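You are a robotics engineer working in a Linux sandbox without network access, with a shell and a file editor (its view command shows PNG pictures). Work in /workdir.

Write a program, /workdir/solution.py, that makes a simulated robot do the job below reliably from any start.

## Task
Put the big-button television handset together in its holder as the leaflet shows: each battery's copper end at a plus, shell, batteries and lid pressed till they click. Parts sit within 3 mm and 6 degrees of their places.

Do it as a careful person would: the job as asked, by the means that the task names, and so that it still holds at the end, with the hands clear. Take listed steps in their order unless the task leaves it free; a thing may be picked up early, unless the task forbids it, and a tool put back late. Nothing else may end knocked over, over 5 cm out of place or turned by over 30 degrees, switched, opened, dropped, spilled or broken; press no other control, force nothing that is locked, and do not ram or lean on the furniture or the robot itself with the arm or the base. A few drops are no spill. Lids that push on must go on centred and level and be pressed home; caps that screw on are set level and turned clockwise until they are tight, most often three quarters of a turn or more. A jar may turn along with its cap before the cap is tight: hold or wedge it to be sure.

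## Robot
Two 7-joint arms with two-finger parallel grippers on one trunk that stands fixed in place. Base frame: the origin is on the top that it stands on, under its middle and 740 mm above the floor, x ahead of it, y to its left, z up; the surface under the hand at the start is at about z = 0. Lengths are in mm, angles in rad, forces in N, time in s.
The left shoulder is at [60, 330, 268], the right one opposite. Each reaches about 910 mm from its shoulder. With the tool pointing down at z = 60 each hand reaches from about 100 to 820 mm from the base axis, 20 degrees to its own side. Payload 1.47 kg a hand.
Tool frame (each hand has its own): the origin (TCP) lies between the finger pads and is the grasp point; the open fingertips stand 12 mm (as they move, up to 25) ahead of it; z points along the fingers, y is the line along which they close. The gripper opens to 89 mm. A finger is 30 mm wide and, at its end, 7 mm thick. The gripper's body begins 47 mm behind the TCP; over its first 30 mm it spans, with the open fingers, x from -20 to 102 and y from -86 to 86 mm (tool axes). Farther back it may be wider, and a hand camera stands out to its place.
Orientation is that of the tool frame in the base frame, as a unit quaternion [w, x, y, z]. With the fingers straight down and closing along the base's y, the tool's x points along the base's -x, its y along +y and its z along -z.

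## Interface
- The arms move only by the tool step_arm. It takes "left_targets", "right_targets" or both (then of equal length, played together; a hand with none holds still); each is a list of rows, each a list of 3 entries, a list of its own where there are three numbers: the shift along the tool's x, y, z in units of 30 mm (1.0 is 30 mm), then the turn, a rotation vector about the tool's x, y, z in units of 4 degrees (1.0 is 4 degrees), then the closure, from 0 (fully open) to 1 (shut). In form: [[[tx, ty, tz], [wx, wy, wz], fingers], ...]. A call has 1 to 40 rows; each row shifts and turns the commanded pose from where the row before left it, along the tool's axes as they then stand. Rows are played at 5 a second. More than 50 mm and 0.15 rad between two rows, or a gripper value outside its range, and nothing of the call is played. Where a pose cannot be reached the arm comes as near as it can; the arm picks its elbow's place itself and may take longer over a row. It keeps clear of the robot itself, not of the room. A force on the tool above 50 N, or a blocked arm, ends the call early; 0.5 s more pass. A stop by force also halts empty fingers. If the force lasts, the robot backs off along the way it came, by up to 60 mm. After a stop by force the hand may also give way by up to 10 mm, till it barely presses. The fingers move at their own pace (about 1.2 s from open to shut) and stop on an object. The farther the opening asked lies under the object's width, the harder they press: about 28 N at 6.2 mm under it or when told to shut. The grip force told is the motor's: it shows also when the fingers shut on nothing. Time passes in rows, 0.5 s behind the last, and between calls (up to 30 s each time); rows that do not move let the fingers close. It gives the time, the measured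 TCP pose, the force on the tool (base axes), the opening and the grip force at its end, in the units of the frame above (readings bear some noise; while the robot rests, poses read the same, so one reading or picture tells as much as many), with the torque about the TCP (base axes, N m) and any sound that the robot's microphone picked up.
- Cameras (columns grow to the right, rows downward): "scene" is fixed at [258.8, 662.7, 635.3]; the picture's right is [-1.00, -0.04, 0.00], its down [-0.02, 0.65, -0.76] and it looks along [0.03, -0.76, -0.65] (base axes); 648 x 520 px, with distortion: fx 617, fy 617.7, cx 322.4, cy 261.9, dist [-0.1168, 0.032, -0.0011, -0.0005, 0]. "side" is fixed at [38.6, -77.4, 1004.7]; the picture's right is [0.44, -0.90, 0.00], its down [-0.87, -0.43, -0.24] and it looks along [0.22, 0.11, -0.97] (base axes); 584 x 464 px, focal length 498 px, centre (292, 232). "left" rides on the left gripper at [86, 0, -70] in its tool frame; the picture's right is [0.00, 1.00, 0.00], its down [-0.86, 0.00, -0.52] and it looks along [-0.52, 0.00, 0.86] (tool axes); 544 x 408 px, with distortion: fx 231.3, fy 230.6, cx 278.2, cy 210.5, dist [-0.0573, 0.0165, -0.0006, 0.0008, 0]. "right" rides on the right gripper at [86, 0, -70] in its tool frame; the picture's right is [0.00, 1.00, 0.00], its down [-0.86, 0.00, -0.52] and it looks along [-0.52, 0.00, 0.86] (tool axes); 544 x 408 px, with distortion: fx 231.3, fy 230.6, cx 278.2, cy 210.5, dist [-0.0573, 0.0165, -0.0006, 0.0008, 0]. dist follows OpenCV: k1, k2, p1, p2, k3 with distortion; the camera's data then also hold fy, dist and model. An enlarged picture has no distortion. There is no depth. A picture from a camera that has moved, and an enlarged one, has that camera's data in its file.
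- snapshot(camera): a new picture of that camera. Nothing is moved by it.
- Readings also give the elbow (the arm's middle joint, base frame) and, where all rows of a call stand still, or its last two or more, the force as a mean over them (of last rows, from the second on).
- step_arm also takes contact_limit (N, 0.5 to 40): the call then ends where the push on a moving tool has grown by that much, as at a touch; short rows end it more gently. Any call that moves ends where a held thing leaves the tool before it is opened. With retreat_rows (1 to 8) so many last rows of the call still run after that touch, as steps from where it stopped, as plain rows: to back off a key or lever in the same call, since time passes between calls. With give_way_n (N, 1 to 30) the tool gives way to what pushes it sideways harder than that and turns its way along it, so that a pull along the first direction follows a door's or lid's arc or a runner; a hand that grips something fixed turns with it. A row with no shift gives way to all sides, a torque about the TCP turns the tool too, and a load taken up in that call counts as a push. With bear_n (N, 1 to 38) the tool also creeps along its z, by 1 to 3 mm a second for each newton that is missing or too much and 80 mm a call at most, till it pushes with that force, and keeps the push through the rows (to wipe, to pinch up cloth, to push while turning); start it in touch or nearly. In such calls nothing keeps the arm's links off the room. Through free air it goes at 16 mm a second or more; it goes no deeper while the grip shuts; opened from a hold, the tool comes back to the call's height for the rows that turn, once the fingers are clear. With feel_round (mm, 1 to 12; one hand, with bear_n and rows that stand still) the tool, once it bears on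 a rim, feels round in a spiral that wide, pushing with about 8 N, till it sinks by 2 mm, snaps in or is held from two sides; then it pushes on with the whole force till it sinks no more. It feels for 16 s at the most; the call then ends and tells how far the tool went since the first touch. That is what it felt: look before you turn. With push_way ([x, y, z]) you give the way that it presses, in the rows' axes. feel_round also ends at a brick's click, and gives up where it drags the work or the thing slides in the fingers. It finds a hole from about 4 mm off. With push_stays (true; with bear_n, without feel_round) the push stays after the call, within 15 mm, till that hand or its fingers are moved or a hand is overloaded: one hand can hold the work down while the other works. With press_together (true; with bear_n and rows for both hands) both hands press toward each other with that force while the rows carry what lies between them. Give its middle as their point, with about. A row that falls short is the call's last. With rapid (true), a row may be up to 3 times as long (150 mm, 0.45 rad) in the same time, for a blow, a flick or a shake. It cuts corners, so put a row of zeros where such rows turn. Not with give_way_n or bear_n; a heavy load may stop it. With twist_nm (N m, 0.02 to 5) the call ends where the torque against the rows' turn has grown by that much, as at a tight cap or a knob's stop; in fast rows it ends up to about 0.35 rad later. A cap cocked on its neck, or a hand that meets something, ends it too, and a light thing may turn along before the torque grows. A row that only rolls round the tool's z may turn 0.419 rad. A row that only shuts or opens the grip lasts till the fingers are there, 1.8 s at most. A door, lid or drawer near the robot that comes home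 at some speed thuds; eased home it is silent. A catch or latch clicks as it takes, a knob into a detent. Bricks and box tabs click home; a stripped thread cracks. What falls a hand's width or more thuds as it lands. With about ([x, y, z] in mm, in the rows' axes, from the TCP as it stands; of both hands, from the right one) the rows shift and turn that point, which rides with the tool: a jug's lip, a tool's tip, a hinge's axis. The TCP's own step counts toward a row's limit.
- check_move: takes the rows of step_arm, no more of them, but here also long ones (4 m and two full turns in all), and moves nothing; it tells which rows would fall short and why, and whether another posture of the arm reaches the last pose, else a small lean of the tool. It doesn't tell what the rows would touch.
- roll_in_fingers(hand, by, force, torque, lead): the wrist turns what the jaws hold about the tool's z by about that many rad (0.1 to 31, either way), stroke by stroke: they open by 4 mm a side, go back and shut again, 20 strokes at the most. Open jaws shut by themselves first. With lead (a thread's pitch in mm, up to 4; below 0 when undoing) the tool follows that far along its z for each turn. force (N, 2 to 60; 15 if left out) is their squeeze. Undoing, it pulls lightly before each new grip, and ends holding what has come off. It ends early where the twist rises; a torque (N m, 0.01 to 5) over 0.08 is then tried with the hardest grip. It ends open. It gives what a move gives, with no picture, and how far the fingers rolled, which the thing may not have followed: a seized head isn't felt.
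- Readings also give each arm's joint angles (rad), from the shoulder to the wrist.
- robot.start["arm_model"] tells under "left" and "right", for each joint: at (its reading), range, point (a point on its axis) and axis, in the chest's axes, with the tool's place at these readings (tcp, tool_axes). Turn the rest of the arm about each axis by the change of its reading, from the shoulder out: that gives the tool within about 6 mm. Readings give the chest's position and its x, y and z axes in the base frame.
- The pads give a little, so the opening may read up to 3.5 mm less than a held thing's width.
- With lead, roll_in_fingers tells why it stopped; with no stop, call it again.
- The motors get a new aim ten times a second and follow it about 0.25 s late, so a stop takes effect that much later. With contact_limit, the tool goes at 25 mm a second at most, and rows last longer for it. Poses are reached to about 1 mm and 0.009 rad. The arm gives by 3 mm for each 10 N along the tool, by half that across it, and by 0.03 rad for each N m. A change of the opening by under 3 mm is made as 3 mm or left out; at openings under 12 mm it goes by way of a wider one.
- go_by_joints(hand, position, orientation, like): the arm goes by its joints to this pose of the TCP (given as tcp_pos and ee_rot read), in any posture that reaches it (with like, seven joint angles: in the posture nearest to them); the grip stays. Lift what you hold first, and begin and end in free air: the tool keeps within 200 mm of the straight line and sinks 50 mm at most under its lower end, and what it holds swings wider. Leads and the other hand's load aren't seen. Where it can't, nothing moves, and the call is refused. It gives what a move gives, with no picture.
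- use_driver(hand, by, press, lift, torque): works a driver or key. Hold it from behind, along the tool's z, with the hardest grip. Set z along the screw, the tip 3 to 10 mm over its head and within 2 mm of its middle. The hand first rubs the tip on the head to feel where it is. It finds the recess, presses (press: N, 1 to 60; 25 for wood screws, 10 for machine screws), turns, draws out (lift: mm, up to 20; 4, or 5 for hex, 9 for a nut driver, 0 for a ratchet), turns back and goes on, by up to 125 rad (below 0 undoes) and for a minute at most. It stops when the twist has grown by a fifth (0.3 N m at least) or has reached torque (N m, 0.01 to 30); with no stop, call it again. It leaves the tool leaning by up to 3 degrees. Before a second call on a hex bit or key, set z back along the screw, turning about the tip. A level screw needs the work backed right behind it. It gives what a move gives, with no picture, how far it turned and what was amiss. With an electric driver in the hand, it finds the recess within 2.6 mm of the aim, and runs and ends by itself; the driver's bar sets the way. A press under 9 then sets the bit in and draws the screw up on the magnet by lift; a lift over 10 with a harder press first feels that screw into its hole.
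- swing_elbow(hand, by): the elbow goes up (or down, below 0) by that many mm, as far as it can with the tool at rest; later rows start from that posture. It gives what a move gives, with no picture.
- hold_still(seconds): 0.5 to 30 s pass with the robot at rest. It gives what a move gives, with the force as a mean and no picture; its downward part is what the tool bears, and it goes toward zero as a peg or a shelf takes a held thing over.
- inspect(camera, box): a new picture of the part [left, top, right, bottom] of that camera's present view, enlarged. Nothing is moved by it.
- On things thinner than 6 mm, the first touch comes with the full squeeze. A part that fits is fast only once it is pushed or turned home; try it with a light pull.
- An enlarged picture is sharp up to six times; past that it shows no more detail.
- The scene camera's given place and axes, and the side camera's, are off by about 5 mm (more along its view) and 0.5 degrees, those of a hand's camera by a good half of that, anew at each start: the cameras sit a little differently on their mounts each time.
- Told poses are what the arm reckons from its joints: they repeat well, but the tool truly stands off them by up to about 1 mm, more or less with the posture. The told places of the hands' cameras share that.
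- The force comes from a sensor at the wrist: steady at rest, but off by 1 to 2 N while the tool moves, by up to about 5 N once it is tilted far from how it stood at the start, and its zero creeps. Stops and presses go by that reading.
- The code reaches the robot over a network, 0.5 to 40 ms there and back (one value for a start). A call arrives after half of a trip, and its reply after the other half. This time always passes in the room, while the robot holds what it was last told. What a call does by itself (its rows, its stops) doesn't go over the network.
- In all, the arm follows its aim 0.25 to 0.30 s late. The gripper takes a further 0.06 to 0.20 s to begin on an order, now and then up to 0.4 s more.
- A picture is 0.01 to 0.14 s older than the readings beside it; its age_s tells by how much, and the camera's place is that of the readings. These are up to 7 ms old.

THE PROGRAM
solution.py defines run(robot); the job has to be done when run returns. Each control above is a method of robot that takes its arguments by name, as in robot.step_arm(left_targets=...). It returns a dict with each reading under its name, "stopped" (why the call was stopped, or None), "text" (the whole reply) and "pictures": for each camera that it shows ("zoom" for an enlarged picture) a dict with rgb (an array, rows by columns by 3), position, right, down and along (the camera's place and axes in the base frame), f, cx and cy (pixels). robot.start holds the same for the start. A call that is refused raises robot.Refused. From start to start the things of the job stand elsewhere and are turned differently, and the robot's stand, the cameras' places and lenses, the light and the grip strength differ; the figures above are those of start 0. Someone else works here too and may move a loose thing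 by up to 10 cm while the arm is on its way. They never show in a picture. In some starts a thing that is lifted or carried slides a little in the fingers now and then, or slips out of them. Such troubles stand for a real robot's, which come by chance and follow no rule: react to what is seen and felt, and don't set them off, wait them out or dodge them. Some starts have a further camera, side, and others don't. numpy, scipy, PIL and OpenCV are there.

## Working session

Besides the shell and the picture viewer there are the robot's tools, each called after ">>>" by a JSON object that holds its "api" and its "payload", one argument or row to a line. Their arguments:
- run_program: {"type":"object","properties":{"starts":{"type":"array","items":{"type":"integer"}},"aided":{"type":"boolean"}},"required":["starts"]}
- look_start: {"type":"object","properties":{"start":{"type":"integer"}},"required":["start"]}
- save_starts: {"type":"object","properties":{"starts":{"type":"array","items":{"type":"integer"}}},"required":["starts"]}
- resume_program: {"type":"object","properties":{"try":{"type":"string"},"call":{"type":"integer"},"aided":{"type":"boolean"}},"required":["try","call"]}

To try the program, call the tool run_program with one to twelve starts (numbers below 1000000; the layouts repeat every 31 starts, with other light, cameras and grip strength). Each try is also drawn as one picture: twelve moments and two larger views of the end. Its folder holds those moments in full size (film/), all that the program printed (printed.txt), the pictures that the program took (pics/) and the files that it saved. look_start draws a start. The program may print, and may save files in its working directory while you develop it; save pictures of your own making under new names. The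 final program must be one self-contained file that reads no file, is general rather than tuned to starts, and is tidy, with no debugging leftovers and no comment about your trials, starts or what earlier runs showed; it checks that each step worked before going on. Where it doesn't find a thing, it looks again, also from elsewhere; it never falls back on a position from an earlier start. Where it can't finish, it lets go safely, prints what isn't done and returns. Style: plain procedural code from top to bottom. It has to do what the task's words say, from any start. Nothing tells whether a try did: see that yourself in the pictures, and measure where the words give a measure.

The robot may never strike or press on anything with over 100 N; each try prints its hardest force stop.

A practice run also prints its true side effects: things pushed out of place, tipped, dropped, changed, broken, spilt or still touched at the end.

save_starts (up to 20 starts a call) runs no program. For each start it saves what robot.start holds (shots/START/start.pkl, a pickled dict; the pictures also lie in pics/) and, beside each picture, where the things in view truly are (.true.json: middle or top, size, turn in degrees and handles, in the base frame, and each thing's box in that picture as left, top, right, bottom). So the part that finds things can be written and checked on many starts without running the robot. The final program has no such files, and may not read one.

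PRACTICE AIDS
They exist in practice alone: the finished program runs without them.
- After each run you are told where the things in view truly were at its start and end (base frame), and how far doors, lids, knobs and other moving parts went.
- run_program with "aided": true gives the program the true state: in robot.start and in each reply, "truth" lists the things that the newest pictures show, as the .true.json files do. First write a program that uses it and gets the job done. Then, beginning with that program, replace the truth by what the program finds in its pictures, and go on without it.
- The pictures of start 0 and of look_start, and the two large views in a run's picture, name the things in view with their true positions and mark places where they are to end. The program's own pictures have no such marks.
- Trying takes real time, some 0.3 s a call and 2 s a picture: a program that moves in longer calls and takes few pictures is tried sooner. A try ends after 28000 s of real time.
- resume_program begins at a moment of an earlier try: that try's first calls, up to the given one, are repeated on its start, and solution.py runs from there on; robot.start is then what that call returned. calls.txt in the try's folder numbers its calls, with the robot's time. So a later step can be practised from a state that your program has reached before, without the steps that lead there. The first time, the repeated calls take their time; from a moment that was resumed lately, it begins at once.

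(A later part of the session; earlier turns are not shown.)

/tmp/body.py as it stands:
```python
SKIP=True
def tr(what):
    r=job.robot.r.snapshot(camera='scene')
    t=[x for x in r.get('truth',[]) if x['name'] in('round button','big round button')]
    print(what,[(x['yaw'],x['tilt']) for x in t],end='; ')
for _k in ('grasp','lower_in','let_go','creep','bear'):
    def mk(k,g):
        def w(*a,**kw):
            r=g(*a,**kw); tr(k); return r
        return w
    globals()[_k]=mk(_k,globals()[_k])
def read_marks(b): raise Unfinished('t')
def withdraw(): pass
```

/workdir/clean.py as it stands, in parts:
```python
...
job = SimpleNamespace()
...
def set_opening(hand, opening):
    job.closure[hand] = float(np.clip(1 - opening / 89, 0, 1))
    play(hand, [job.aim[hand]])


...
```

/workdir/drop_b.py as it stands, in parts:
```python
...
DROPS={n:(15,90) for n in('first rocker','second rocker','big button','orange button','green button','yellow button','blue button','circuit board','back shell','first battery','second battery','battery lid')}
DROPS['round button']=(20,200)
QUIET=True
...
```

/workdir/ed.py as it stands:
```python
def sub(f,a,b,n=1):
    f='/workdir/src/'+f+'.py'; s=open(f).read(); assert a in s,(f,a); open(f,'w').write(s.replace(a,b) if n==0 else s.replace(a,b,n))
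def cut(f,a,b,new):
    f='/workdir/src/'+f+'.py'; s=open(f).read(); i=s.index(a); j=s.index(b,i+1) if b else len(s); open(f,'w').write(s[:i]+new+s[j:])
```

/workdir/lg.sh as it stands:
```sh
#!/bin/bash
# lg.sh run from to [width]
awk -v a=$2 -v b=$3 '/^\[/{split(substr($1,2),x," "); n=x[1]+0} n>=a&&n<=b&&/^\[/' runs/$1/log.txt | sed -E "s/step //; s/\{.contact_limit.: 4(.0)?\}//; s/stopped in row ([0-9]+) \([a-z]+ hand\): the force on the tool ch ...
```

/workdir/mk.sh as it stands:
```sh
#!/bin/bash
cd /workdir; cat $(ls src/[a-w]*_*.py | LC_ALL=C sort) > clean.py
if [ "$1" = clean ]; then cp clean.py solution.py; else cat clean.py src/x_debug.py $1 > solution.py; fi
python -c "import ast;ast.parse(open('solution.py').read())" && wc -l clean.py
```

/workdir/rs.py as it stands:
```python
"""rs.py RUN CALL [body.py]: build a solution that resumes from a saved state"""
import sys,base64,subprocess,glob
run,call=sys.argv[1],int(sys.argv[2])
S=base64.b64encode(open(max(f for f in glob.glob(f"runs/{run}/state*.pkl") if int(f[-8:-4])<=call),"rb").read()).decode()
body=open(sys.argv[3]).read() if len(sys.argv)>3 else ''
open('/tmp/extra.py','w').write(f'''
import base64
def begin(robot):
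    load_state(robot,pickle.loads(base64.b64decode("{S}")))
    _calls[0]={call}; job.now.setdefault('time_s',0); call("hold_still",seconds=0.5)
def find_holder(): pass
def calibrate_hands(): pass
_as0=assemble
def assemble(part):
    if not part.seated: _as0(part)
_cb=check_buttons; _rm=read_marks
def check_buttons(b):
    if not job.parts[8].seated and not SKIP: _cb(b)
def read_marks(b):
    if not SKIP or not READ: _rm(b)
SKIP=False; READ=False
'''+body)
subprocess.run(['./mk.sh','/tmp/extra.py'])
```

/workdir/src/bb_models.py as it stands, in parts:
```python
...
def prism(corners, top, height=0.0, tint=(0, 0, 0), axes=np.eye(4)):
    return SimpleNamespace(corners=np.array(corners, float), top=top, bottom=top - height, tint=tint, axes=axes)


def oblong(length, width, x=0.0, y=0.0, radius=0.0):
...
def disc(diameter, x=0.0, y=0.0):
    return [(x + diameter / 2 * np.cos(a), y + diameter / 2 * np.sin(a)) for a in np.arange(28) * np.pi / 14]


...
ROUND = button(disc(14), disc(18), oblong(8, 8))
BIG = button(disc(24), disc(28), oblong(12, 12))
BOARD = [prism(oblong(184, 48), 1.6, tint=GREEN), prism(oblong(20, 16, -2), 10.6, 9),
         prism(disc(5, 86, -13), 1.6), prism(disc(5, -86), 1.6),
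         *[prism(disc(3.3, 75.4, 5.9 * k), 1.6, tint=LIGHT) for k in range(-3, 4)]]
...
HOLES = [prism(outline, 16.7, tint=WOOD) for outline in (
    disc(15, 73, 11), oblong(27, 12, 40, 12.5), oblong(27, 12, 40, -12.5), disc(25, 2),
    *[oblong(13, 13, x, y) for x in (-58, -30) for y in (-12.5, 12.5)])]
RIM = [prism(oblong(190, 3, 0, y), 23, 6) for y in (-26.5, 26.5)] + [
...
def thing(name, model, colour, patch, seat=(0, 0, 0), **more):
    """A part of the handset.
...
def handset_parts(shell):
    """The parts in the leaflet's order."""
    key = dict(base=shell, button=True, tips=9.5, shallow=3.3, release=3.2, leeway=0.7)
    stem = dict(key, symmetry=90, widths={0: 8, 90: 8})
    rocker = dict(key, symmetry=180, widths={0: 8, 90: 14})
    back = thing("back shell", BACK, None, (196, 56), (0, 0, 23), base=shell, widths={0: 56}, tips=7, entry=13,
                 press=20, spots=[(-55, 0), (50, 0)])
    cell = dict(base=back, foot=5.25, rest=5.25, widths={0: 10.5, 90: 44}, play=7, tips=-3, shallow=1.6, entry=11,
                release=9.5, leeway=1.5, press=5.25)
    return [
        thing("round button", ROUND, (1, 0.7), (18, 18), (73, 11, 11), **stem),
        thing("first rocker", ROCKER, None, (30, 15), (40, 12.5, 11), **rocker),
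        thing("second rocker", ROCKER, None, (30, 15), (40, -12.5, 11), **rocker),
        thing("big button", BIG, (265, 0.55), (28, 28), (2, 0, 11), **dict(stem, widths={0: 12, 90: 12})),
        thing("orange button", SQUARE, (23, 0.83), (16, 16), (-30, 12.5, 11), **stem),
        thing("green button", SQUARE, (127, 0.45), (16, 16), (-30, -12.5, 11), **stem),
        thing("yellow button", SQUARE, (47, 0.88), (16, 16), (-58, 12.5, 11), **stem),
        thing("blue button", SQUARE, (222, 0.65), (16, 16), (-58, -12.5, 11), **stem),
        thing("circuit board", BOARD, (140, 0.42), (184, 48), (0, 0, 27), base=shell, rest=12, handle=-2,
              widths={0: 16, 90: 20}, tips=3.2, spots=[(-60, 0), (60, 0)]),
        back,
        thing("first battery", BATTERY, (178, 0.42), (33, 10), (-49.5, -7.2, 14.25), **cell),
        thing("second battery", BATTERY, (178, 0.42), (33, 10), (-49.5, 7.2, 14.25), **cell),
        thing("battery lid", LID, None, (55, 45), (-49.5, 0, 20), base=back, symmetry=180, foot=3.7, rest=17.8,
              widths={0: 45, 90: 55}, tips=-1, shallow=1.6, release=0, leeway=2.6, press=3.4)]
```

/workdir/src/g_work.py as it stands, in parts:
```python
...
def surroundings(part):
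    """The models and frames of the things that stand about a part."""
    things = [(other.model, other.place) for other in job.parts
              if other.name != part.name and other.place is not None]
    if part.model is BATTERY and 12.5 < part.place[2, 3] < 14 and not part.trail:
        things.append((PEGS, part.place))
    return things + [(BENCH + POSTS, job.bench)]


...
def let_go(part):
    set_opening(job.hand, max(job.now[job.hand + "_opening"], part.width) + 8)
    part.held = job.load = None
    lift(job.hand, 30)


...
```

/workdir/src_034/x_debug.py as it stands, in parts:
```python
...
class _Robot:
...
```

```bash
cd /workdir && ./lg.sh 041_start71 54 300 150 | grep "fit#\|====\|holding\|creep\|park\|withd" | awk '!/identify/ || $5>0.6' | (head -32; echo ...; tail -14)
```

```text
[55 59s] r set_opening/holding 1 (27.61,17.78,77.36 y-79.99 t0.4,-0.1) F [ 0.1 -0.1 -0.1] o 0.0 J0.4,0.1,0.3 
[56 60s] r set_opening/holding 1 (27.61,17.78,77.36 y-79.99 t0.4,-0.1) F [ 0.2 0.1 -0.1] o 0.0 J0.4,0.1,0.3 
[60 64s] fit#34 shows_seated ROUND 0.23 (72.94,8.89,11.02 y-179.85 t-0.0,0.0) d (0.06,2.11,0.02 y0.15 t-0.0,0.0)
[64 65s] fit#35 identify* ROUND 0.51 (9.34,7.20,31.41 y59.18 t13.8,62.3) d (-16.11,-8.62,31.36 y-157.02 t13.8,62.3)
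[65 65s] fit#36 identify BIG 0.86 (-104.58,96.95,0.06 y-113.87 t0.0,-0.0) d (1.01,0.60,0.00 y67.43 t0.0,-0.0)
[66 65s] fit#37 identify BOARD 0.96 (53.96,93.62,11.97 y6.20 t-0.0,0.0) d (-0.67,1.00,-0.09 y179.85 t-0.0,0.0)
[70 72s] fit#38 identify* ROUND 0.65 (3.26,-0.07,28.33 y114.99 t-4.9,61.6) d (1.92,-5.21,28.27 y-84.05 t-4.9,61.6)
[71 72s] fit#39 identify BACK 0.52 (1.27,-165.54,0.05 y65.58 t0.0,0.0) d (8.89,7.74,-0.01 y179.73 t0.0,0.0)
[74 78s] fit#40 identify* ROUND 0.58 (2.23,-4.49,31.01 y132.13 t-15.3,54.9) d (3.73,3.69,0.53 y-10.62 t2.0,3.6)
[75 78s] ==== plan round button right 0 (0, 0, 0) TIP (-3.36,-5.47,27.64 y9.87 t0.0,0.0)
[77 87s] r creep/grasp 19 (-7.12,-5.67,52.36 y10.05 t-0.1,-0.1) F [0.2 0.3 0.5] o 27.9 J0.4,0.2,0.4 TOUCH 17
[83 92s] fit#41 identify* ROUND 0.61 (7.81,-2.40,20.98 y-165.80 t-61.9,-9.8) d (-8.53,-4.38,20.92 y83.07 t-61.9,-9.8)
[84 92s] fit#42 identify SQUARE 0.23 (209.50,-59.87,0.06 y-117.50 t-0.0,-0.0) d (3.95,-0.03,0.00 y63.09 t-0.0,-0.0)
[85 92s] fit#43 identify SQUARE 0.93 (-249.64,85.42,0.06 y-175.47 t-0.0,-0.0) d (1.73,-1.59,0.00 y22.75 t-0.0,-0.0)
[88 98s] fit#44 identify* ROUND 0.70 (8.15,-3.21,22.44 y-162.73 t-61.2,-13.0) d (-1.36,0.61,-0.82 y-4.21 t1.3,-1.3)
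[89 98s] ==== plan round button right 0 (35, 11, 25) TIP (2.28,-4.35,19.63 y11.04 t0.0,0.0)
[91 110s] r creep/grasp 18 (3.39,-0.49,49.26 y36.23 t35.0,-0.1) F [0.5 0.1 0.7] o 27.6 J0.3,0.2,0.3 TOUCH 18
[92 111s] r set_opening/holding 1 (4.29,1.21,51.16 y36.07 t34.9,0.0) F [ 1.3 -2.2 4.5] o 0.0 J0.3,0.2,0.3 
[98 118s] fit#45 identify* ROUND 0.48 (4.40,2.27,11.38 y161.87 t-50.9,14.3) d (-3.92,-2.61,11.33 y23.94 t-50.9,14.3)
[102 125s] fit#46 identify* ROUND 0.70 (4.82,-3.84,21.08 y168.75 t-55.0,22.0) d (-6.95,0.05,21.03 y-11.22 t-55.0,22.0)
[103 125s] fit#47 identify BACK 0.96 (-5.48,-179.29,0.03 y65.68 t0.0,0.0) d (4.14,1.71,-0.03 y179.65 t0.0,0.0)
[106 132s] fit#48 identify* ROUND 0.66 (4.90,-4.95,22.62 y166.60 t-53.9,21.2) d (-0.76,1.58,-0.74 y0.23 t-1.2,2.1)
[107 132s] ==== plan round button right 0 (-35, -11, -25) TIP (-0.94,-4.79,19.54 y-1.63 t0.0,0.0)
[109 144s] r creep/grasp 18 (-9.22,-2.27,46.06 y-26.50 t-35.1,0.0) F [0.5 0.6 2.4] o 28.3 J0.6,0.6,0.3 
[110 146s] r set_opening/holding 1 (-10.21,0.23,47.96 y-26.52 t-34.6,0.4) F [3.3 1. 6.3] o 0.0 J0.6,0.6,0.3 
[116 152s] fit#49 identify* ROUND 0.51 (-0.34,-0.08,15.05 y-73.64 t26.2,-1.5) d (-5.73,0.88,14.99 y16.70 t26.2,-1.5)
[120 159s] fit#50 identify* ROUND 0.66 (4.29,2.52,23.03 y-148.55 t-52.1,-18.3) d (2.30,-2.05,22.97 y31.62 t-52.1,-18.3)
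[123 165s] fit#51 identify* ROUND 0.67 (4.76,3.59,22.15 y104.54 t2.7,61.4) d (1.40,-0.36,-0.22 y114.13 t-1.3,-3.4)
[124 165s] ==== plan round button right 0 (35, 11, 0) TIP (-0.66,1.51,19.00 y20.94 t0.0,0.0)
[126 176s] r creep/grasp 18 (6.59,5.41,56.36 y20.92 t35.1,0.1) F [-0.1 0.5 0.6] o 27.6 J0.5,0.2,0.1 TOUCH 13
[132 183s] fit#52 identify* ROUND 0.70 (4.62,4.01,19.90 y-39.55 t11.3,-59.4) d (-2.35,-4.42,19.84 y-131.40 t11.3,-59.4)
[135 190s] fit#53 identify* ROUND 0.81 (4.37,4.05,20.45 y30.56 t58.9,10.9) d (0.27,-0.54,-0.07 y-89.62 t0.7,0.1)
...
[249 399s] ==== plan round button right 0 (-22, -11, 0) TIP (3.64,-1.42,17.01 y12.96 t0.0,0.0)
[251 408s] r creep/grasp 19 (-4.52,-2.87,54.36 y12.80 t-21.9,-0.1) F [-0.3 -0.3 1.5] o 28.3 J0.7,0.3,0.2 TOUCH 13
[257 414s] fit#75 identify* ROUND 0.62 (9.42,-2.55,23.62 y-57.03 t8.9,-62.7) d (-7.37,-6.51,23.56 y-147.17 t8.9,-62.7)
[260 421s] fit#76 identify* ROUND 0.74 (9.14,-0.25,19.95 y8.92 t64.5,-9.7) d (1.70,3.73,1.43 y-70.43 t-1.9,2.2)
[261 421s] ==== plan round button right 0 (-22, -11, 12) TIP (3.24,-1.63,17.33 y13.17 t0.0,0.0)
[263 430s] r creep/grasp 18 (-5.22,-4.17,55.66 y25.00 t-21.7,-0.1) F [-0.1 -0.2 1.6] o 28.3 J0.8,0.2,0.1 TOUCH 12
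[269 435s] fit#77 identify* ROUND 0.61 (9.69,-4.27,25.48 y-51.33 t11.2,-62.0) d (-8.79,-6.63,25.43 y-141.54 t11.2,-62.0)
[272 442s] fit#78 identify* ROUND 0.74 (9.12,-0.03,19.59 y10.76 t66.1,-5.1) d (3.00,6.24,2.26 y-72.68 t-1.8,1.6)
[273 442s] ==== plan round button right 0 (22, 11, 0) TIP (3.21,-1.39,16.98 y12.97 t0.0,0.0)
[275 451s] r creep/grasp 18 (2.18,-0.98,52.16 y12.97 t21.8,0.0) F [ 0. 0.3 -0.1] o 27.2 J0.8,0.1,-0.1 TOUCH 13
[281 457s] fit#79 identify* ROUND 0.63 (9.75,-1.40,21.65 y117.67 t-6.7,63.0) d (7.19,6.90,21.59 y-152.20 t-6.7,63.0)
[284 464s] fit#80 identify* ROUND 0.82 (9.42,-0.18,19.41 y178.56 t-50.3,30.2) d (-0.99,-2.12,1.06 y-50.25 t1.4,-3.1)
[285 464s] ==== plan round button right 0 (-22, -11, -12) TIP (3.51,-1.54,16.81 y12.97 t0.0,0.0)
[287 475s] r creep/grasp 19 (-0.72,-1.58,46.06 y0.93 t-22.0,0.1) F [ 1.4 -0.6 1.1] o 27.2 J0.9,0.3,-0.0 TOUCH 17
```

View /workdir/runs/041_start71/film.png

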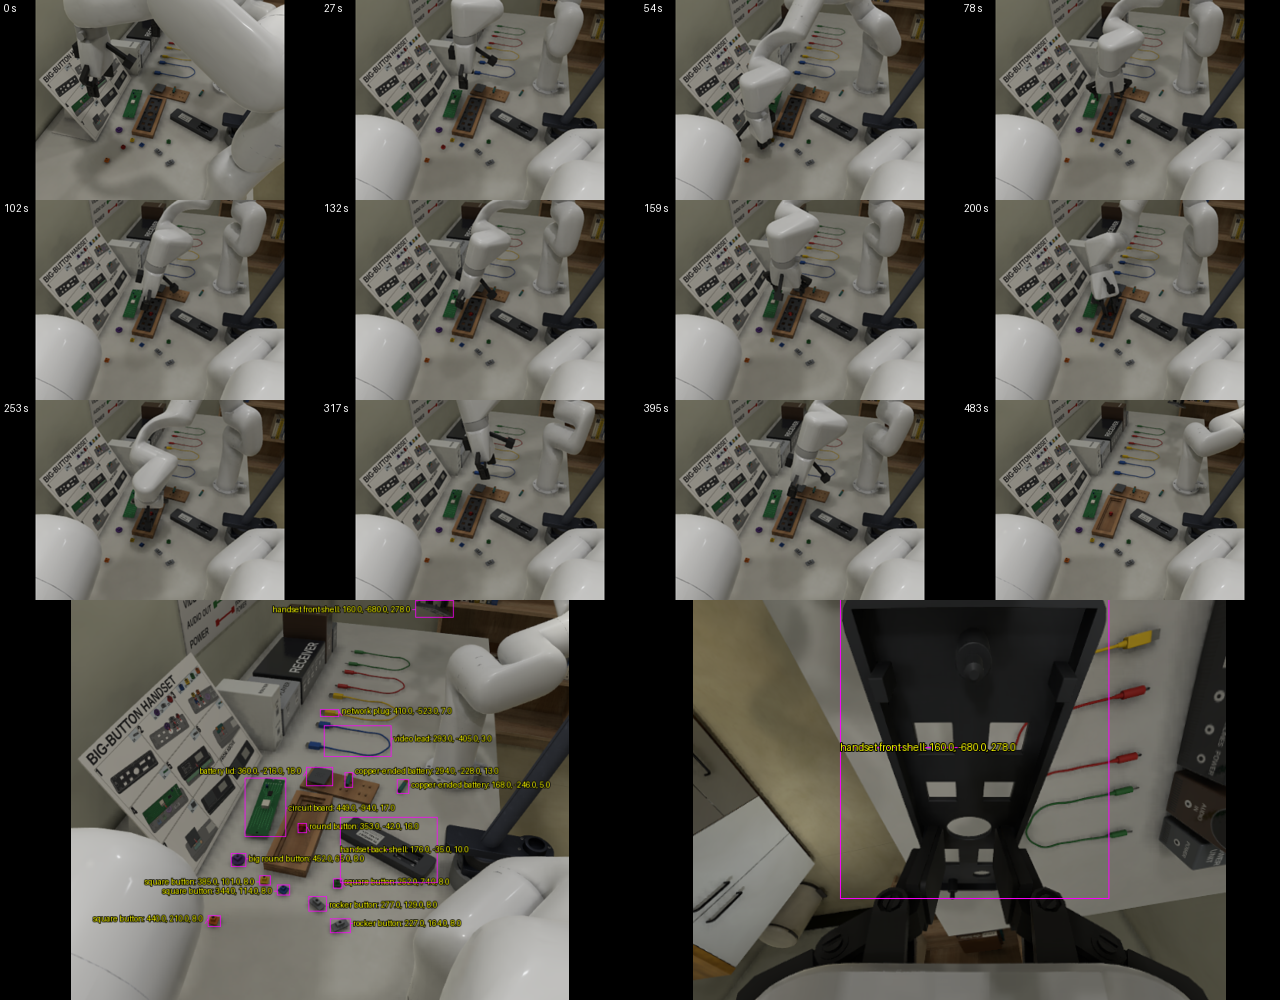

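```bash
cd /workdir && ls -S v | head -30; ls runs | head -8; ls runs/001*/pics | head -30
```

```text
sur.png
c.png
a.png
b.png
bat.png
003_start0
004_start0
005_start0
006_start0
007_start12
007_start3
008_start12
008_start13ls: cannot access 'runs/001*/pics': No such file or directory
```

```bash
cd /workdir && python - <<'E'
import cv2,glob,numpy as np
fs=[f for r in ('003_start0','004_start0') for f in sorted(glob.glob(f'runs/{r}/pics/*.png'))]
print(len(fs))
ims=[]
for f in fs[:48]:
    im=cv2.resize(cv2.imread(f),(200,150)); cv2.putText(im,f[5:8]+f.split('/')[-1][:5],(2,14),0,.5,(0,255,255),1); ims.append(im)
while len(ims)%8: ims.append(ims[0]*0)
cv2.imwrite('v/a.png',np.vstack([np.hstack(ims[i:i+8]) for i in range(0,len(ims),8)]))
E
```

```text
53
```

View /workdir/v/a.png

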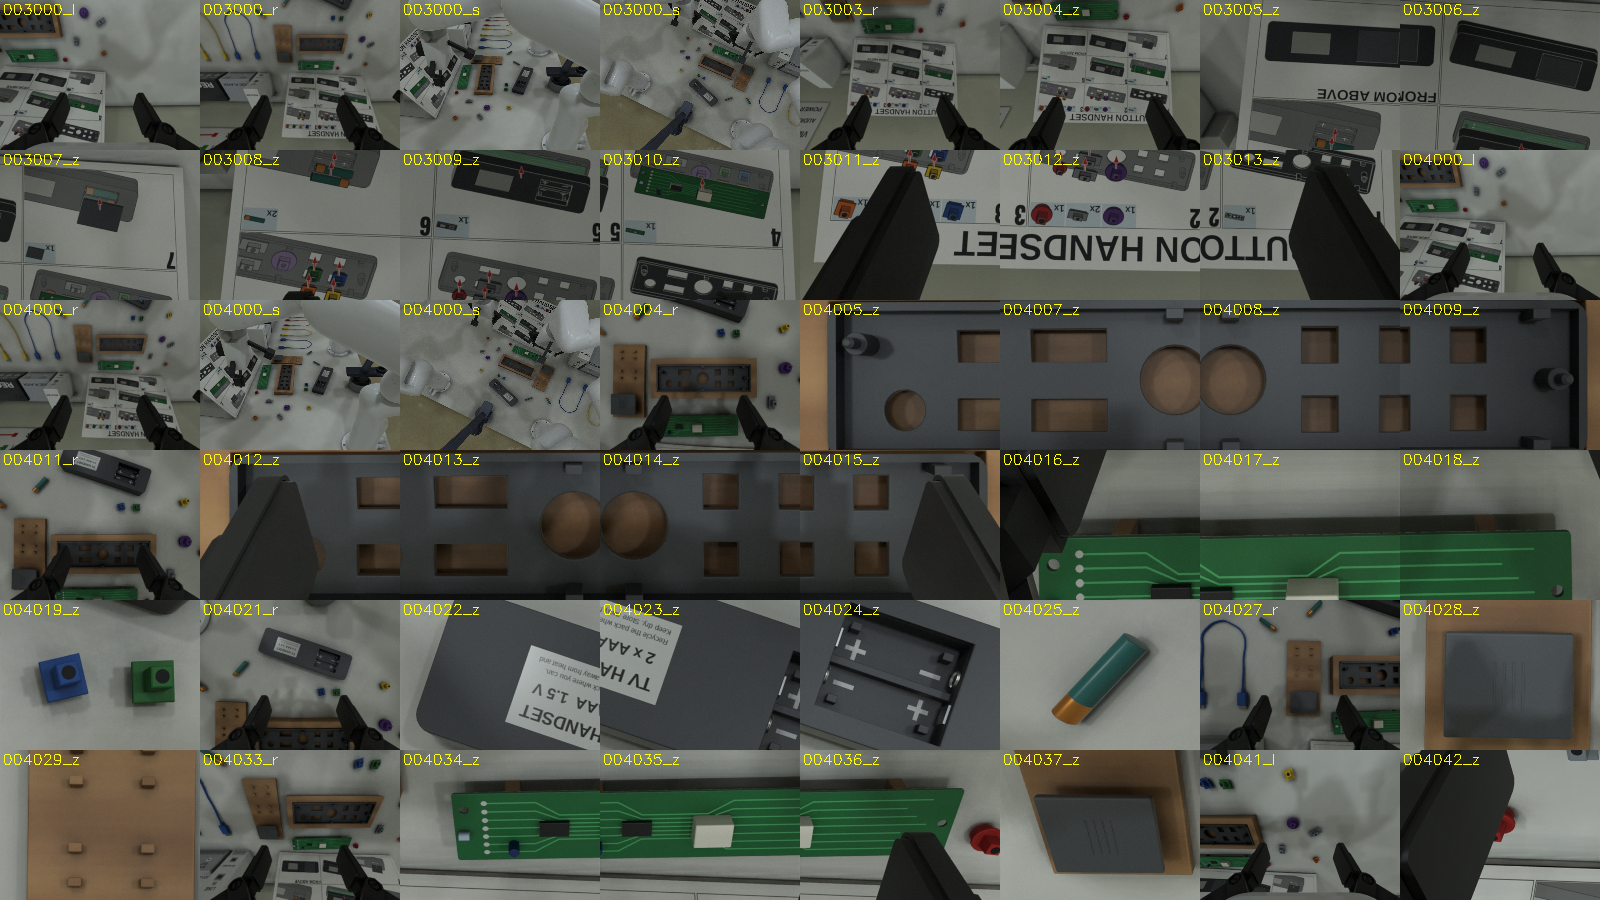

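```bash
cd /workdir && python - <<'E'
from ed import *
sub('bb_models','''    disc(15, 73, 11), oblong(27, 12, 40, 12.5), oblong(27, 12, 40, -12.5), disc(25, 2),
''','''    disc(25, 2), oblong(27, 12, 40, 12.5), oblong(27, 12, 40, -12.5), disc(15, 73, 11),
''')
a='''        thing("round button", ROUND, (1, 0.7), (18, 18), (73, 11, 11), **stem),
'''
b='''        thing("big button", BIG, (265, 0.55), (28, 28), (2, 0, 11), **dict(stem, widths={0: 12, 90: 12})),
'''
sub('bb_models',a,'@@'); sub('bb_models',b,a); sub('bb_models','@@',b)
sub('bb_models','''"""The parts in the leaflet's order."""''','''"""The parts in the order of the leaflet's steps."""''')
sub('g_work','''    set_opening(job.hand, max(job.now[job.hand + "_opening"], part.width) + 8)
''','''    if job.closure[job.hand] == 1:
        set_opening(job.hand, max(job.now[job.hand + "_opening"], part.width) + 8)
''')
E
./lg.sh 041_start77 62 160 150 | grep "fit#\|====\|holding\|creep\|drag" | awk '!/identify/ || ($5>0.6 && /ROUND/)' | head -40; grep "ROUND" runs/041_start77/log.txt | awk '$6>0.7{print $3}' | sed 's/fit#//' | tr '\n' ' '
```

```text
[63 67s] l set_opening/holding 1 (9.46,36.11,77.84 y-177.97 t0.2,0.3) F [ 0.2 0. -0.2] o 0.0 J0.9,0.1,-0.2 
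[64 67s] l set_opening/holding 1 (9.46,36.11,77.84 y-177.97 t0.2,0.3) F [ 0.1 0.1 -0.2] o 0.0 J0.9,0.1,-0.2 
[68 71s] fit#38 shows_seated ROUND 0.23 (71.34,11.30,11.02 y-179.82 t0.0,0.0) d (1.66,-0.30,0.02 y0.18 t0.0,0.0)
[72 75s] fit#39 identify* ROUND 0.90 (-31.33,55.17,-0.05 y171.39 t0.0,-0.0) d (-0.18,0.22,0.01 y59.07 t0.0,-0.0)
[75 80s] fit#40 identify* ROUND 0.99 (-31.28,55.24,-0.01 y172.47 t-0.0,0.0) d (-0.04,-0.08,0.04 y1.08 t-0.0,0.0)
[76 80s] ==== plan round button left 90 (0, 11, 0) (-31.28,55.24,-0.01 y172.47 t-0.0,0.0)
[78 87s] fit#41 locate ROUND 0.93 (-31.35,55.24,-0.04 y171.19 t-0.0,-0.0) d (0.07,0.01,-0.04 y-1.28 t0.0,0.0)
[79 90s] l creep/grasp 14 (-29.19,66.16,38.84 y-98.75 t0.0,0.0) F [0.5 0. 0.7] o 22.3 J1.0,0.2,-0.4 TOUCH 13
[85 95s] fit#42 identify* ROUND 0.84 (-31.27,55.19,-0.05 y171.67 t-0.0,-0.0) d (0.26,-0.78,0.01 y81.49 t-0.0,-0.0)
[88 100s] fit#43 identify* ROUND 0.97 (-31.07,55.08,-0.00 y171.53 t-0.0,0.0) d (-0.21,0.08,0.05 y-0.14 t-0.0,0.0)
[89 100s] ==== plan round button left 270 (0, -11, 0) (-31.07,55.08,-0.00 y171.53 t-0.0,0.0)
[91 113s] fit#44 locate ROUND 0.74 (-31.46,54.80,-0.05 y171.80 t0.0,-0.0) d (0.34,0.34,-0.04 y0.27 t0.0,-0.0)
[92 117s] l creep/grasp 13 (-29.79,65.46,38.84 y81.71 t-0.1,0.0) F [ 0.3 -0.1 0.7] o 22.3 J1.1,0.3,-0.5 TOUCH 12
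[98 121s] fit#45 identify* ROUND 0.88 (-31.78,54.51,-0.03 y-98.23 t-0.0,-0.0) d (-0.06,-0.66,0.03 y36.90 t-0.0,-0.0)
[101 128s] fit#46 identify* ROUND 0.98 (-30.98,54.88,-0.01 y-8.54 t-0.0,0.0) d (-0.48,0.74,0.02 y89.69 t-0.0,-0.0)
[102 128s] ==== plan round button left 90 (0, -11, 12) (-30.98,54.88,-0.01 y-8.54 t-0.0,0.0)
[104 138s] fit#47 locate ROUND 0.72 (-31.53,55.09,-0.05 y-8.59 t-0.0,0.0) d (-0.57,0.13,-0.03 y-0.05 t0.0,-0.0)
[105 143s] l creep/grasp 14 (-32.49,66.05,38.64 y93.63 t-0.1,-0.2) F [0.4 0.3 0.7] o 21.5 J1.1,0.3,-0.5 TOUCH 13
[111 147s] fit#48 identify* ROUND 0.68 (-31.27,54.63,-0.06 y171.46 t-0.0,-0.0) d (0.75,1.15,0.00 y-8.53 t-0.0,-0.0)
[114 152s] fit#49 identify* ROUND 0.70 (-31.48,55.31,-0.04 y171.74 t0.0,-0.0) d (0.31,-0.64,0.02 y0.27 t0.0,-0.0)
[117 164s] l creep/touch 15 (-29.58,60.96,39.54 y96.85 t0.1,0.1) F [0.2 0.1 1.1] o 0.0 J1.1,0.2,-0.5 TOUCH 8
[118 168s] l drag 17 (-30.23,95.96,38.04 y96.85 t0.1,0.0) F [-1.4 -0.2 2.9] o 0.0 J1.0,0.3,-0.5 {'bear_n': 4, 'give_way_n': 8} 
[123 171s] fit#50 identify* ROUND 0.85 (-31.67,56.22,4.43 y166.20 t-7.9,43.5) d (-4.75,1.87,4.49 y51.14 t-7.9,43.5)
[126 176s] fit#51 identify* ROUND 0.91 (-31.92,56.52,4.62 y165.87 t-8.1,43.5) d (0.25,-0.03,0.35 y-0.23 t-0.2,0.1)
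[127 176s] ==== plan round button left 0 (-22, 0, -25) TRAIL (-31.92,56.52,4.62 y165.87 t-8.1,43.5)
[129 189s] l creep/grasp 18 (-20.21,84.07,44.94 y135.79 t7.0,34.1) F [-0.8 0.1 1.3] o 21.5 J0.9,0.8,-0.5 TOUCH 11
[136 196s] fit#52 identify* ROUND 0.82 (-31.62,56.39,4.30 y166.29 t-7.8,43.3) d (-5.06,1.84,4.36 y52.45 t-7.8,43.3)
[139 201s] fit#53 identify* ROUND 0.91 (-31.73,56.43,4.42 y166.11 t-8.0,43.5) d (0.10,0.07,0.12 y-0.09 t-0.2,0.3)
[140 201s] ==== plan round button left 0 (-35, 0, -25) TRAIL (-31.73,56.43,4.42 y166.11 t-8.0,43.5)
[142 214s] l creep/grasp 19 (-16.91,78.48,43.24 y136.00 t-3.8,34.5) F [-0.1 -0.1 1.2] o 22.0 J1.0,0.7,-0.4 TOUCH 14
[149 221s] fit#54 identify* ROUND 0.66 (-31.56,53.15,8.96 y84.18 t-41.4,-7.1) d (-9.12,0.03,9.03 y-5.93 t-41.4,-7.1)
[152 228s] fit#55 identify* ROUND 0.88 (-31.44,56.31,4.64 y83.72 t-44.2,-8.1) d (5.20,0.74,-1.08 y-0.99 t-3.0,-0.4)
[153 228s] ==== plan round button left 0 (-22, 0, 0) TRAIL (-31.44,56.31,4.64 y83.72 t-44.2,-8.1)
[155 242s] l creep/grasp 18 (-34.90,78.15,44.34 y83.74 t22.5,-8.1) F [-0.2 0. 1. ] o 22.0 J0.5,0.4,-0.1 TOUCH 14
33 37 39 40 41 42 43 44 45 46 47 50 51 52 53 55 56 57 58 59 60 62 63 65 66 69 70 73 77 
```

```bash
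cd /workdir && python - <<'E'
from ed import *
sub('g_work','''    things = [(other.model, other.place) for other in job.parts
''','''    things = [(other.model + SLAB * (other.model is BOARD), other.place) for other in job.parts
''')
sub('bb_models','''PEGS = ''','''SLAB = [prism(oblong(184, 48), 1.6, 1.6)]
PEGS = ''')
E
cat > /tmp/b77.py <<'E'
_ls=load_state
def load_state(robot,S):
    P=S['parts']; P[1],P[4]=P[4],P[1]; _ls(robot,S)
def run(robot):
    begin(_Robot(robot)); assemble(job.parts[3]); print('done')
E
python rs.py 041_start77 75 /tmp/b77.py; ls runs/041_start77/state00*
```

```text
1298 clean.py
runs/041_start77/state0053.pkl
runs/041_start77/state0075.pkl
runs/041_start77/state0088.pkl
```

>>> {"api": "resume_program", "payload": {
  "try": "041_start77",
  "call": 75
}}

```text
start 77: the program ran to its end; ended at 116 s after 25 calls; force stops 0; side effects: none; picture: runs/042_start77/film.png
truly, at the start (base frame, mm): round button middle [453.0, 210.0, 8.0], turned -82.0 degrees; rocker button middle [281.0, 255.0, 8.0], turned 1.0 degrees; rocker button middle [408.0, 272.0, 8.0], turned 21.0 degrees; big round button middle [353.0, 216.0, 8.0], turned -88.0 degrees; square button middle [473.0, 305.0, 8.0], turned -155.0 degrees; square button middle [218.0, 141.0, 8.0], turned 144.0 degrees; square button middle [252.0, 183.0, 8.0], turned 11.0 degrees; square button middle [395.0, 216.0, 8.0], turned -154.0 degrees; circuit board middle [460.0, 60.0, 17.0], turned -90.0 degrees; handset back shell middle [171.0, -66.0, 10.0], turned -82.0 degrees; copper-ended battery middle [255.0, -57.0, 5.0], turned -119.0 degrees; copper-ended battery middle [362.0, -188.0, 5.0], turned -88.0 degrees; battery lid middle [426.0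, -114.0, 18.0], turned -89.0 degrees; handset leaflet middle [601.0, 142.0, 133.0], turned -89.0 degrees; battery rest middle [376.0, -115.0, 9.0], turned -89.0 degrees; router middle [574.0, -238.0, 80.0], turned -90.0 degrees
truly, at the end (base frame, mm): round button middle [366.0, -13.0, 19.0], turned -92.0 degrees; rocker button middle [281.0, 255.0, 8.0], turned 1.0 degrees; rocker button middle [408.0, 272.0, 8.0], turned 21.0 degrees; big round button middle [353.0, 216.0, 8.0], turned -88.0 degrees; square button middle [473.0, 305.0, 8.0], turned -155.0 degrees; square button middle [218.0, 141.0, 8.0], turned 144.0 degrees; square button middle [252.0, 183.0, 8.0], turned 11.0 degrees; square button middle [395.0, 216.0, 8.0], turned -154.0 degrees; circuit board middle [460.0, 60.0, 17.0], turned -90.0 degrees; handset back shell middle [171.0, -66.0, 10.0], turned -82.0 degrees; copper-ended battery middle [255.0, -57.0, 5.0], turned -119.0 degrees; copper-ended battery middle [362.0, -188.0, 5.0], turned -88.0 degrees; battery lid middle [426.0, -114.0, 18.0], turned -89.0 degrees; handset front shell middle [355.0, 60.0, 24.0], turned -90.0 degrees; battery rest middle [376.0, -115.0, 9.0], turned -89.0 degrees; ribbed rest middle [460.0, 60.0, 6.0], turned -90.0 degrees
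87 down round; done
```

```bash
cd /workdir; sed -i "s/^DROPS\['round button'\]=(20,200)/DROPS['round button']=(20,120)/" drop_b.py; ./mk.sh drop_b.py
```

```text
1298 clean.py
```

>>> {"api": "run_program", "payload": {
  "starts": [65,68,72,78,82,88]
}}

```text
start 65: the program ran to its end; ended at 884 s after 609 calls; force stops 0; side effects: none; picture: runs/043_start65/film.png
truly, at the start (base frame, mm): round button middle [452.0, 143.0, 8.0], turned -138.0 degrees; rocker button middle [200.0, 164.0, 8.0], turned 74.0 degrees; rocker button middle [272.0, 175.0, 8.0], turned -100.0 degrees; big round button middle [316.0, 148.0, 8.0], turned -75.0 degrees; square button middle [443.0, 186.0, 8.0], turned -13.0 degrees; square button middle [221.0, 81.0, 8.0], turned 86.0 degrees; square button middle [374.0, 238.0, 8.0], turned -139.0 degrees; square button middle [273.0, 118.0, 8.0], turned -111.0 degrees; circuit board middle [469.0, -42.0, 17.0], turned -89.0 degrees; handset back shell middle [152.0, -64.0, 10.0], turned -110.0 degrees; copper-ended battery middle [281.0, -273.0, 12.0], turned 105.0 degrees; copper-ended battery middle [376.0, -307.0, 5.0], turned 151.0 degrees; battery lid middle [390.0, -206.0, 18.0], turned -78.0 degrees; handset front shell middle [355.0, -40.0, 24.0], turned -90.0 degrees; battery rest middle [341.0, -216.0, 9.0], turned -78.0 degrees; handset leaflet middle [618.0, 5.0, 133.0], turned -93.0 degrees
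truly, at the end (base frame, mm): round button middle [366.0, -112.0, 19.0], turned -180.0 degrees; rocker button middle [342.0, -79.0, 19.0], turned 90.0 degrees; rocker button middle [367.0, -79.0, 19.0], turned 90.0 degrees; big round button middle [354.0, -41.0, 19.0], turned -93.0 degrees; square button middle [367.0, -9.0, 19.0], turned 0.0 degrees; square button middle [342.0, -9.0, 19.0], turned 90.0 degrees; square button middle [367.0, 19.0, 19.0], turned -180.0 degrees; square button middle [342.0, 19.0, 19.0], turned -180.0 degrees; circuit board middle [354.0, -39.0, 32.0], turned -90.0 degrees; handset back shell middle [354.0, -39.0, 33.0], turned -90.0 degrees; copper-ended battery middle [347.0, 10.0, 37.0], turned -90.0 degrees; copper-ended battery middle [362.0, 10.0, 37.0], turned 90.0 degrees; battery lid middle [354.0, 10.0, 43.0], turned -90.0 degrees; network plug middle [410.0, -523.0, 7.0], turned -90.0 degrees; video lead middle [294.0, -405.0, 3.0]
| bigbut 58: down show down | firroc 106: down show tip | secroc 158: down show down | roubut 213: down show down | orabut 256: down show | grebut 289: down show down | yelbut 332: down show gras down | blubut 388: down show tip tip sits down down show down The handset is put together.

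start 68: the program ran to its end; ended at 367 s after 197 calls; force stops 0; side effects: none; picture: runs/043_start68/film.png
truly, at the start (base frame, mm): round button middle [471.0, 88.0, 8.0], turned -99.0 degrees; rocker button middle [324.0, 180.0, 8.0], turned 44.0 degrees; rocker button middle [401.0, 234.0, 8.0], turned 13.0 degrees; big round button middle [336.0, 124.0, 8.0], turned 126.0 degrees; square button middle [472.0, 178.0, 8.0], turned 139.0 degrees; square button middle [211.0, 110.0, 8.0], turned -126.0 degrees; square button middle [303.0, 269.0, 8.0], turned -101.0 degrees; square button middle [413.0, 175.0, 8.0], turned -33.0 degrees; circuit board middle [471.0, -51.0, 17.0], turned -91.0 degrees; handset back shell middle [205.0, -32.0, 10.0], turned 73.0 degrees; copper-ended battery middle [243.0, -230.0, 5.0], turned 18.0 degrees; copper-ended battery middle [310.0, -265.0, 13.0], turned -73.0 degrees; battery lid middle [371.0, -246.0, 18.0], turned -73.0 degrees; handset leaflet middle [620.0, -45.0, 133.0], turned -92.0 degrees; router middle [574.0, -338.0, 80.0], turned -90.0 degrees; handset front shell middle [355.0, -40.0, 24.0], turned -90.0 degrees
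truly, at the end (base frame, mm): round button middle [471.0, 88.0, 8.0], turned -99.0 degrees; rocker button middle [372.0, -79.0, 26.0], turned -23.0 degrees; rocker button middle [401.0, 234.0, 8.0], turned 13.0 degrees; big round button middle [355.0, -42.0, 19.0], turned 90.0 degrees; square button middle [472.0, 178.0, 8.0], turned 139.0 degrees; square button middle [211.0, 110.0, 8.0], turned -126.0 degrees; square button middle [303.0, 269.0, 8.0], turned -101.0 degrees; square button middle [413.0, 175.0, 8.0], turned -33.0 degrees; circuit board middle [471.0, -51.0, 17.0], turned -91.0 degrees; handset back shell middle [205.0, -32.0, 10.0], turned 73.0 degrees; copper-ended battery middle [243.0, -230.0, 5.0], turned 18.0 degrees; copper-ended battery middle [310.0, -265.0, 13.0], turned -73.0 degrees; battery lid middle [371.0, -246.0, 18.0], turned -73.0 degrees; network plug middle [410.0, -523.0, 7.0], turned -90.0 degrees; video lead middle [294.0, -405.0, 3.0]
| bigbut 60: down show down | firroc 108: down show Stopped: the first rocker was not found. Not fitted: first rocker, second rocker, round button, orange button, green button, yellow button, blue button, circuit board, back shell, first battery, second battery, battery lid

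start 72: the program ran to its end; ended at 955 s after 646 calls; force stops 0; side effects: none; picture: runs/043_start72/film.png
truly, at the start (base frame, mm): round button middle [347.0, 118.0, 8.0], turned -114.0 degrees; rocker button middle [223.0, 160.0, 8.0], turned -161.0 degrees; rocker button middle [434.0, 253.0, 8.0], turned 134.0 degrees; big round button middle [288.0, 128.0, 8.0], turned -87.0 degrees; square button middle [443.0, 201.0, 8.0], turned 90.0 degrees; square button middle [287.0, 86.0, 8.0], turned 41.0 degrees; square button middle [343.0, 260.0, 8.0], turned -17.0 degrees; square button middle [370.0, 162.0, 8.0], turned 175.0 degrees; circuit board middle [449.0, -57.0, 17.0], turned -95.0 degrees; handset back shell middle [216.0, -51.0, 10.0], turned -63.0 degrees; copper-ended battery middle [263.0, -238.0, 13.0], turned -96.0 degrees; copper-ended battery middle [312.0, -180.0, 5.0], turned -166.0 degrees; battery lid middle [372.0, -249.0, 18.0], turned -96.0 degrees; handset front shell middle [355.0, -40.0, 24.0], turned -90.0 degrees; ribbed rest middle [449.0, -57.0, 6.0], turned -95.0 degrees; battery rest middle [322.0, -244.0, 9.0], turned -96.0 degrees
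truly, at the end (base frame, mm): round button middle [366.0, -113.0, 19.0], turned -92.0 degrees; rocker button middle [343.0, -80.0, 19.0], turned -90.0 degrees; rocker button middle [368.0, -80.0, 19.0], turned 90.0 degrees; big round button middle [355.0, -42.0, 19.0], turned -92.0 degrees; square button middle [368.0, -10.0, 19.0], turned 90.0 degrees; square button middle [343.0, -10.0, 19.0], turned -90.0 degrees; square button middle [368.0, 18.0, 19.0], turned 90.0 degrees; square button middle [343.0, 18.0, 19.0], turned -180.0 degrees; circuit board middle [356.0, -40.0, 32.0], turned -90.0 degrees; handset back shell middle [355.0, -41.0, 33.0], turned -90.0 degrees; copper-ended battery middle [362.0, 8.0, 37.0], turned 90.0 degrees; copper-ended battery middle [348.0, 8.0, 37.0], turned -89.0 degrees; battery lid middle [355.0, 8.0, 43.0], turned -90.0 degrees; network plug middle [410.0, -523.0, 7.0], turned -90.0 degrees; video lead middle [293.0, -405.0, 3.0]
| bigbut 55: down show | firroc 91: down show down | secroc 228: down show | roubut 261: down show down | orabut 305: down show down | grebut 349: down show tip | yelbut 401: down show down | blubut 446: down show down down show gras down The handset is put together.

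start 78: the program ran to its end; ended at 1359 s after 773 calls; force stops 0; side effects: none; picture: runs/043_start78/film.png
truly, at the start (base frame, mm): round button middle [457.0, 206.0, 8.0], turned -96.0 degrees; rocker button middle [212.0, 255.0, 8.0], turned 118.0 degrees; rocker button middle [449.0, 375.0, 8.0], turned -12.0 degrees; big round button middle [343.0, 259.0, 8.0], turned -73.0 degrees; square button middle [452.0, 285.0, 8.0], turned -159.0 degrees; square button middle [287.0, 237.0, 8.0], turned 150.0 degrees; square button middle [294.0, 275.0, 8.0], turned -137.0 degrees; square button middle [348.0, 204.0, 8.0], turned -72.0 degrees; circuit board middle [459.0, 58.0, 17.0], turned -91.0 degrees; handset back shell middle [214.0, 70.0, 10.0], turned 99.0 degrees; copper-ended battery middle [288.0, -35.0, 5.0], turned -99.0 degrees; copper-ended battery middle [331.0, -123.0, 13.0], turned -88.0 degrees; battery lid middle [395.0, -120.0, 18.0], turned -88.0 degrees; handset front shell middle [355.0, 60.0, 24.0], turned -90.0 degrees; battery rest middle [345.0, -122.0, 9.0], turned -88.0 degrees; ribbed rest middle [459.0, 58.0, 6.0], turned -91.0 degrees
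truly, at the end (base frame, mm): round button middle [365.0, -12.0, 19.0], turned -88.0 degrees; rocker button middle [367.0, 21.0, 19.0], turned 90.0 degrees; rocker button middle [342.0, 20.0, 19.0], turned -90.0 degrees; big round button middle [354.0, 59.0, 19.0], turned -89.0 degrees; square button middle [367.0, 91.0, 19.0], turned -90.0 degrees; square button middle [342.0, 91.0, 19.0], turned -90.0 degrees; square button middle [367.0, 119.0, 19.0], turned -180.0 degrees; square button middle [340.0, 147.0, 25.0], turned -87.0 degrees; circuit board middle [459.0, 58.0, 17.0], turned -91.0 degrees; handset back shell middle [214.0, 70.0, 10.0], turned 99.0 degrees; copper-ended battery middle [288.0, -35.0, 5.0], turned -99.0 degrees; copper-ended battery middle [331.0, -123.0, 13.0], turned -88.0 degrees; battery lid middle [395.0, -120.0, 18.0], turned -88.0 degrees
| bigbut 60: down show down down | firroc 119: down show tip | secroc 174: down show gras gras tip tip tip | roubut 342: down show down | orabut 388: down show tip tip | grebut 455: down show down | yelbut 503: down show gras gras gras drag down | blubut 595: down show gras gras gras gras gras gras gras gras gras gras gras gras gras gras gras Stopped: the blue button would not go in. Not fitted: blue button, circuit board, back shell, first battery, second battery, battery lid

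start 82: the program ran to its end; ended at 974 s after 620 calls; force stops 0; side effects: none; picture: runs/043_start82/film.png
truly, at the start (base frame, mm): round button middle [432.0, 130.0, 8.0], turned 17.0 degrees; rocker button middle [245.0, 164.0, 8.0], turned 102.0 degrees; rocker button middle [498.0, 138.0, 8.0], turned -121.0 degrees; big round button middle [282.0, 77.0, 8.0], turned -107.0 degrees; square button middle [419.0, 216.0, 8.0], turned -130.0 degrees; square button middle [279.0, -87.0, 8.0], turned -62.0 degrees; square button middle [329.0, 119.0, 8.0], turned -115.0 degrees; square button middle [388.0, 119.0, 8.0], turned -54.0 degrees; circuit board middle [453.0, -4.0, 17.0], turned -83.0 degrees; handset back shell middle [136.0, 49.0, 10.0], turned 64.0 degrees; copper-ended battery middle [284.0, -177.0, 5.0], turned -137.0 degrees; copper-ended battery middle [348.0, -275.0, 13.0], turned -88.0 degrees; battery lid middle [413.0, -272.0, 18.0], turned -88.0 degrees; handset front shell middle [355.0, -40.0, 24.0], turned -90.0 degrees; handset leaflet middle [630.0, -38.0, 133.0], turned -90.0 degrees; battery rest middle [363.0, -274.0, 9.0], turned -88.0 degrees
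truly, at the end (base frame, mm): round button middle [365.0, -112.0, 19.0], turned 2.0 degrees; rocker button middle [367.0, -79.0, 19.0], turned 90.0 degrees; rocker button middle [342.0, -79.0, 19.0], turned -90.0 degrees; big round button middle [354.0, -41.0, 19.0], turned 0.0 degrees; square button middle [367.0, -10.0, 19.0], turned 180.0 degrees; square button middle [342.0, -9.0, 19.0], turned -89.0 degrees; square button middle [416.0, 105.0, 7.0], turned -26.0 degrees; square button middle [401.0, 128.0, 8.0], turned -47.0 degrees; circuit board middle [453.0, -4.0, 17.0], turned -83.0 degrees; handset back shell middle [136.0, 49.0, 10.0], turned 64.0 degrees; copper-ended battery middle [284.0, -177.0, 5.0], turned -137.0 degrees; copper-ended battery middle [348.0, -275.0, 13.0], turned -88.0 degrees; battery lid middle [413.0, -272.0, 18.0], turned -88.0 degrees; network plug middle [410.0, -523.0, 7.0], turned -90.0 degrees; video lead middle [294.0, -405.0, 3.0]
| bigbut 57: down show gras tip tip tip | firroc 163: down show down | secroc 206: down show down | roubut 265: down show down | orabut 308: down show down | grebut 358: down show tip | yelbut 409: down show tip gras tip tip tip gras tip gras gras gras drag gras gras gras drag Stopped: the yellow button would not go in. Not fitted: yellow button, blue button, circuit board, back shell, first battery, second battery, battery lid

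start 88: the program ran to its end; ended at 894 s after 591 calls; force stops 0; side effects: none; picture: runs/043_start88/film.png
truly, at the start (base frame, mm): round button middle [402.0, 153.0, 8.0], turned 38.0 degrees; rocker button middle [167.0, 238.0, 8.0], turned -95.0 degrees; rocker button middle [327.0, 254.0, 8.0], turned -82.0 degrees; big round button middle [204.0, 100.0, 8.0], turned -124.0 degrees; square button middle [448.0, 248.0, 8.0], turned -33.0 degrees; square button middle [108.0, 128.0, 8.0], turned -53.0 degrees; square button middle [250.0, 202.0, 8.0], turned -8.0 degrees; square button middle [326.0, 198.0, 8.0], turned -122.0 degrees; circuit board middle [409.0, 6.0, 17.0], turned -89.0 degrees; handset back shell middle [125.0, -56.0, 10.0], turned -98.0 degrees; copper-ended battery middle [211.0, -236.0, 5.0], turned 133.0 degrees; copper-ended battery middle [340.0, -164.0, 13.0], turned -80.0 degrees; battery lid middle [389.0, -162.0, 18.0], turned -82.0 degrees; handset leaflet middle [569.0, 6.0, 133.0], turned -88.0 degrees; router middle [524.0, -288.0, 80.0], turned -90.0 degrees; battery rest middle [340.0, -169.0, 9.0], turned -82.0 degrees
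truly, at the end (base frame, mm): round button middle [316.0, -64.0, 19.0], turned 0.0 degrees; rocker button middle [317.0, -31.0, 19.0], turned -90.0 degrees; rocker button middle [292.0, -30.0, 19.0], turned 90.0 degrees; big round button middle [305.0, 8.0, 19.0], turned 0.0 degrees; square button middle [318.0, 40.0, 19.0], turned -88.0 degrees; square button middle [292.0, 40.0, 19.0], turned -90.0 degrees; square button middle [318.0, 68.0, 19.0], turned -2.0 degrees; square button middle [292.0, 68.0, 19.0], turned 180.0 degrees; circuit board middle [305.0, 10.0, 32.0], turned -90.0 degrees; handset back shell middle [305.0, 10.0, 33.0], turned -90.0 degrees; copper-ended battery middle [298.0, 59.0, 37.0], turned -91.0 degrees; copper-ended battery middle [312.0, 59.0, 37.0], turned 90.0 degrees; battery lid middle [305.0, 59.0, 43.0], turned -90.0 degrees; network plug middle [360.0, -473.0, 7.0], turned -90.0 degrees
| bigbut 54: down show tip down | firroc 120: down show down | secroc 165: down show tip tip tip | roubut 260: down show down | orabut 310: down show | grebut 349: down show loca | yelbut 395: down show down | blubut 438: down show down The handset is put together.
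```

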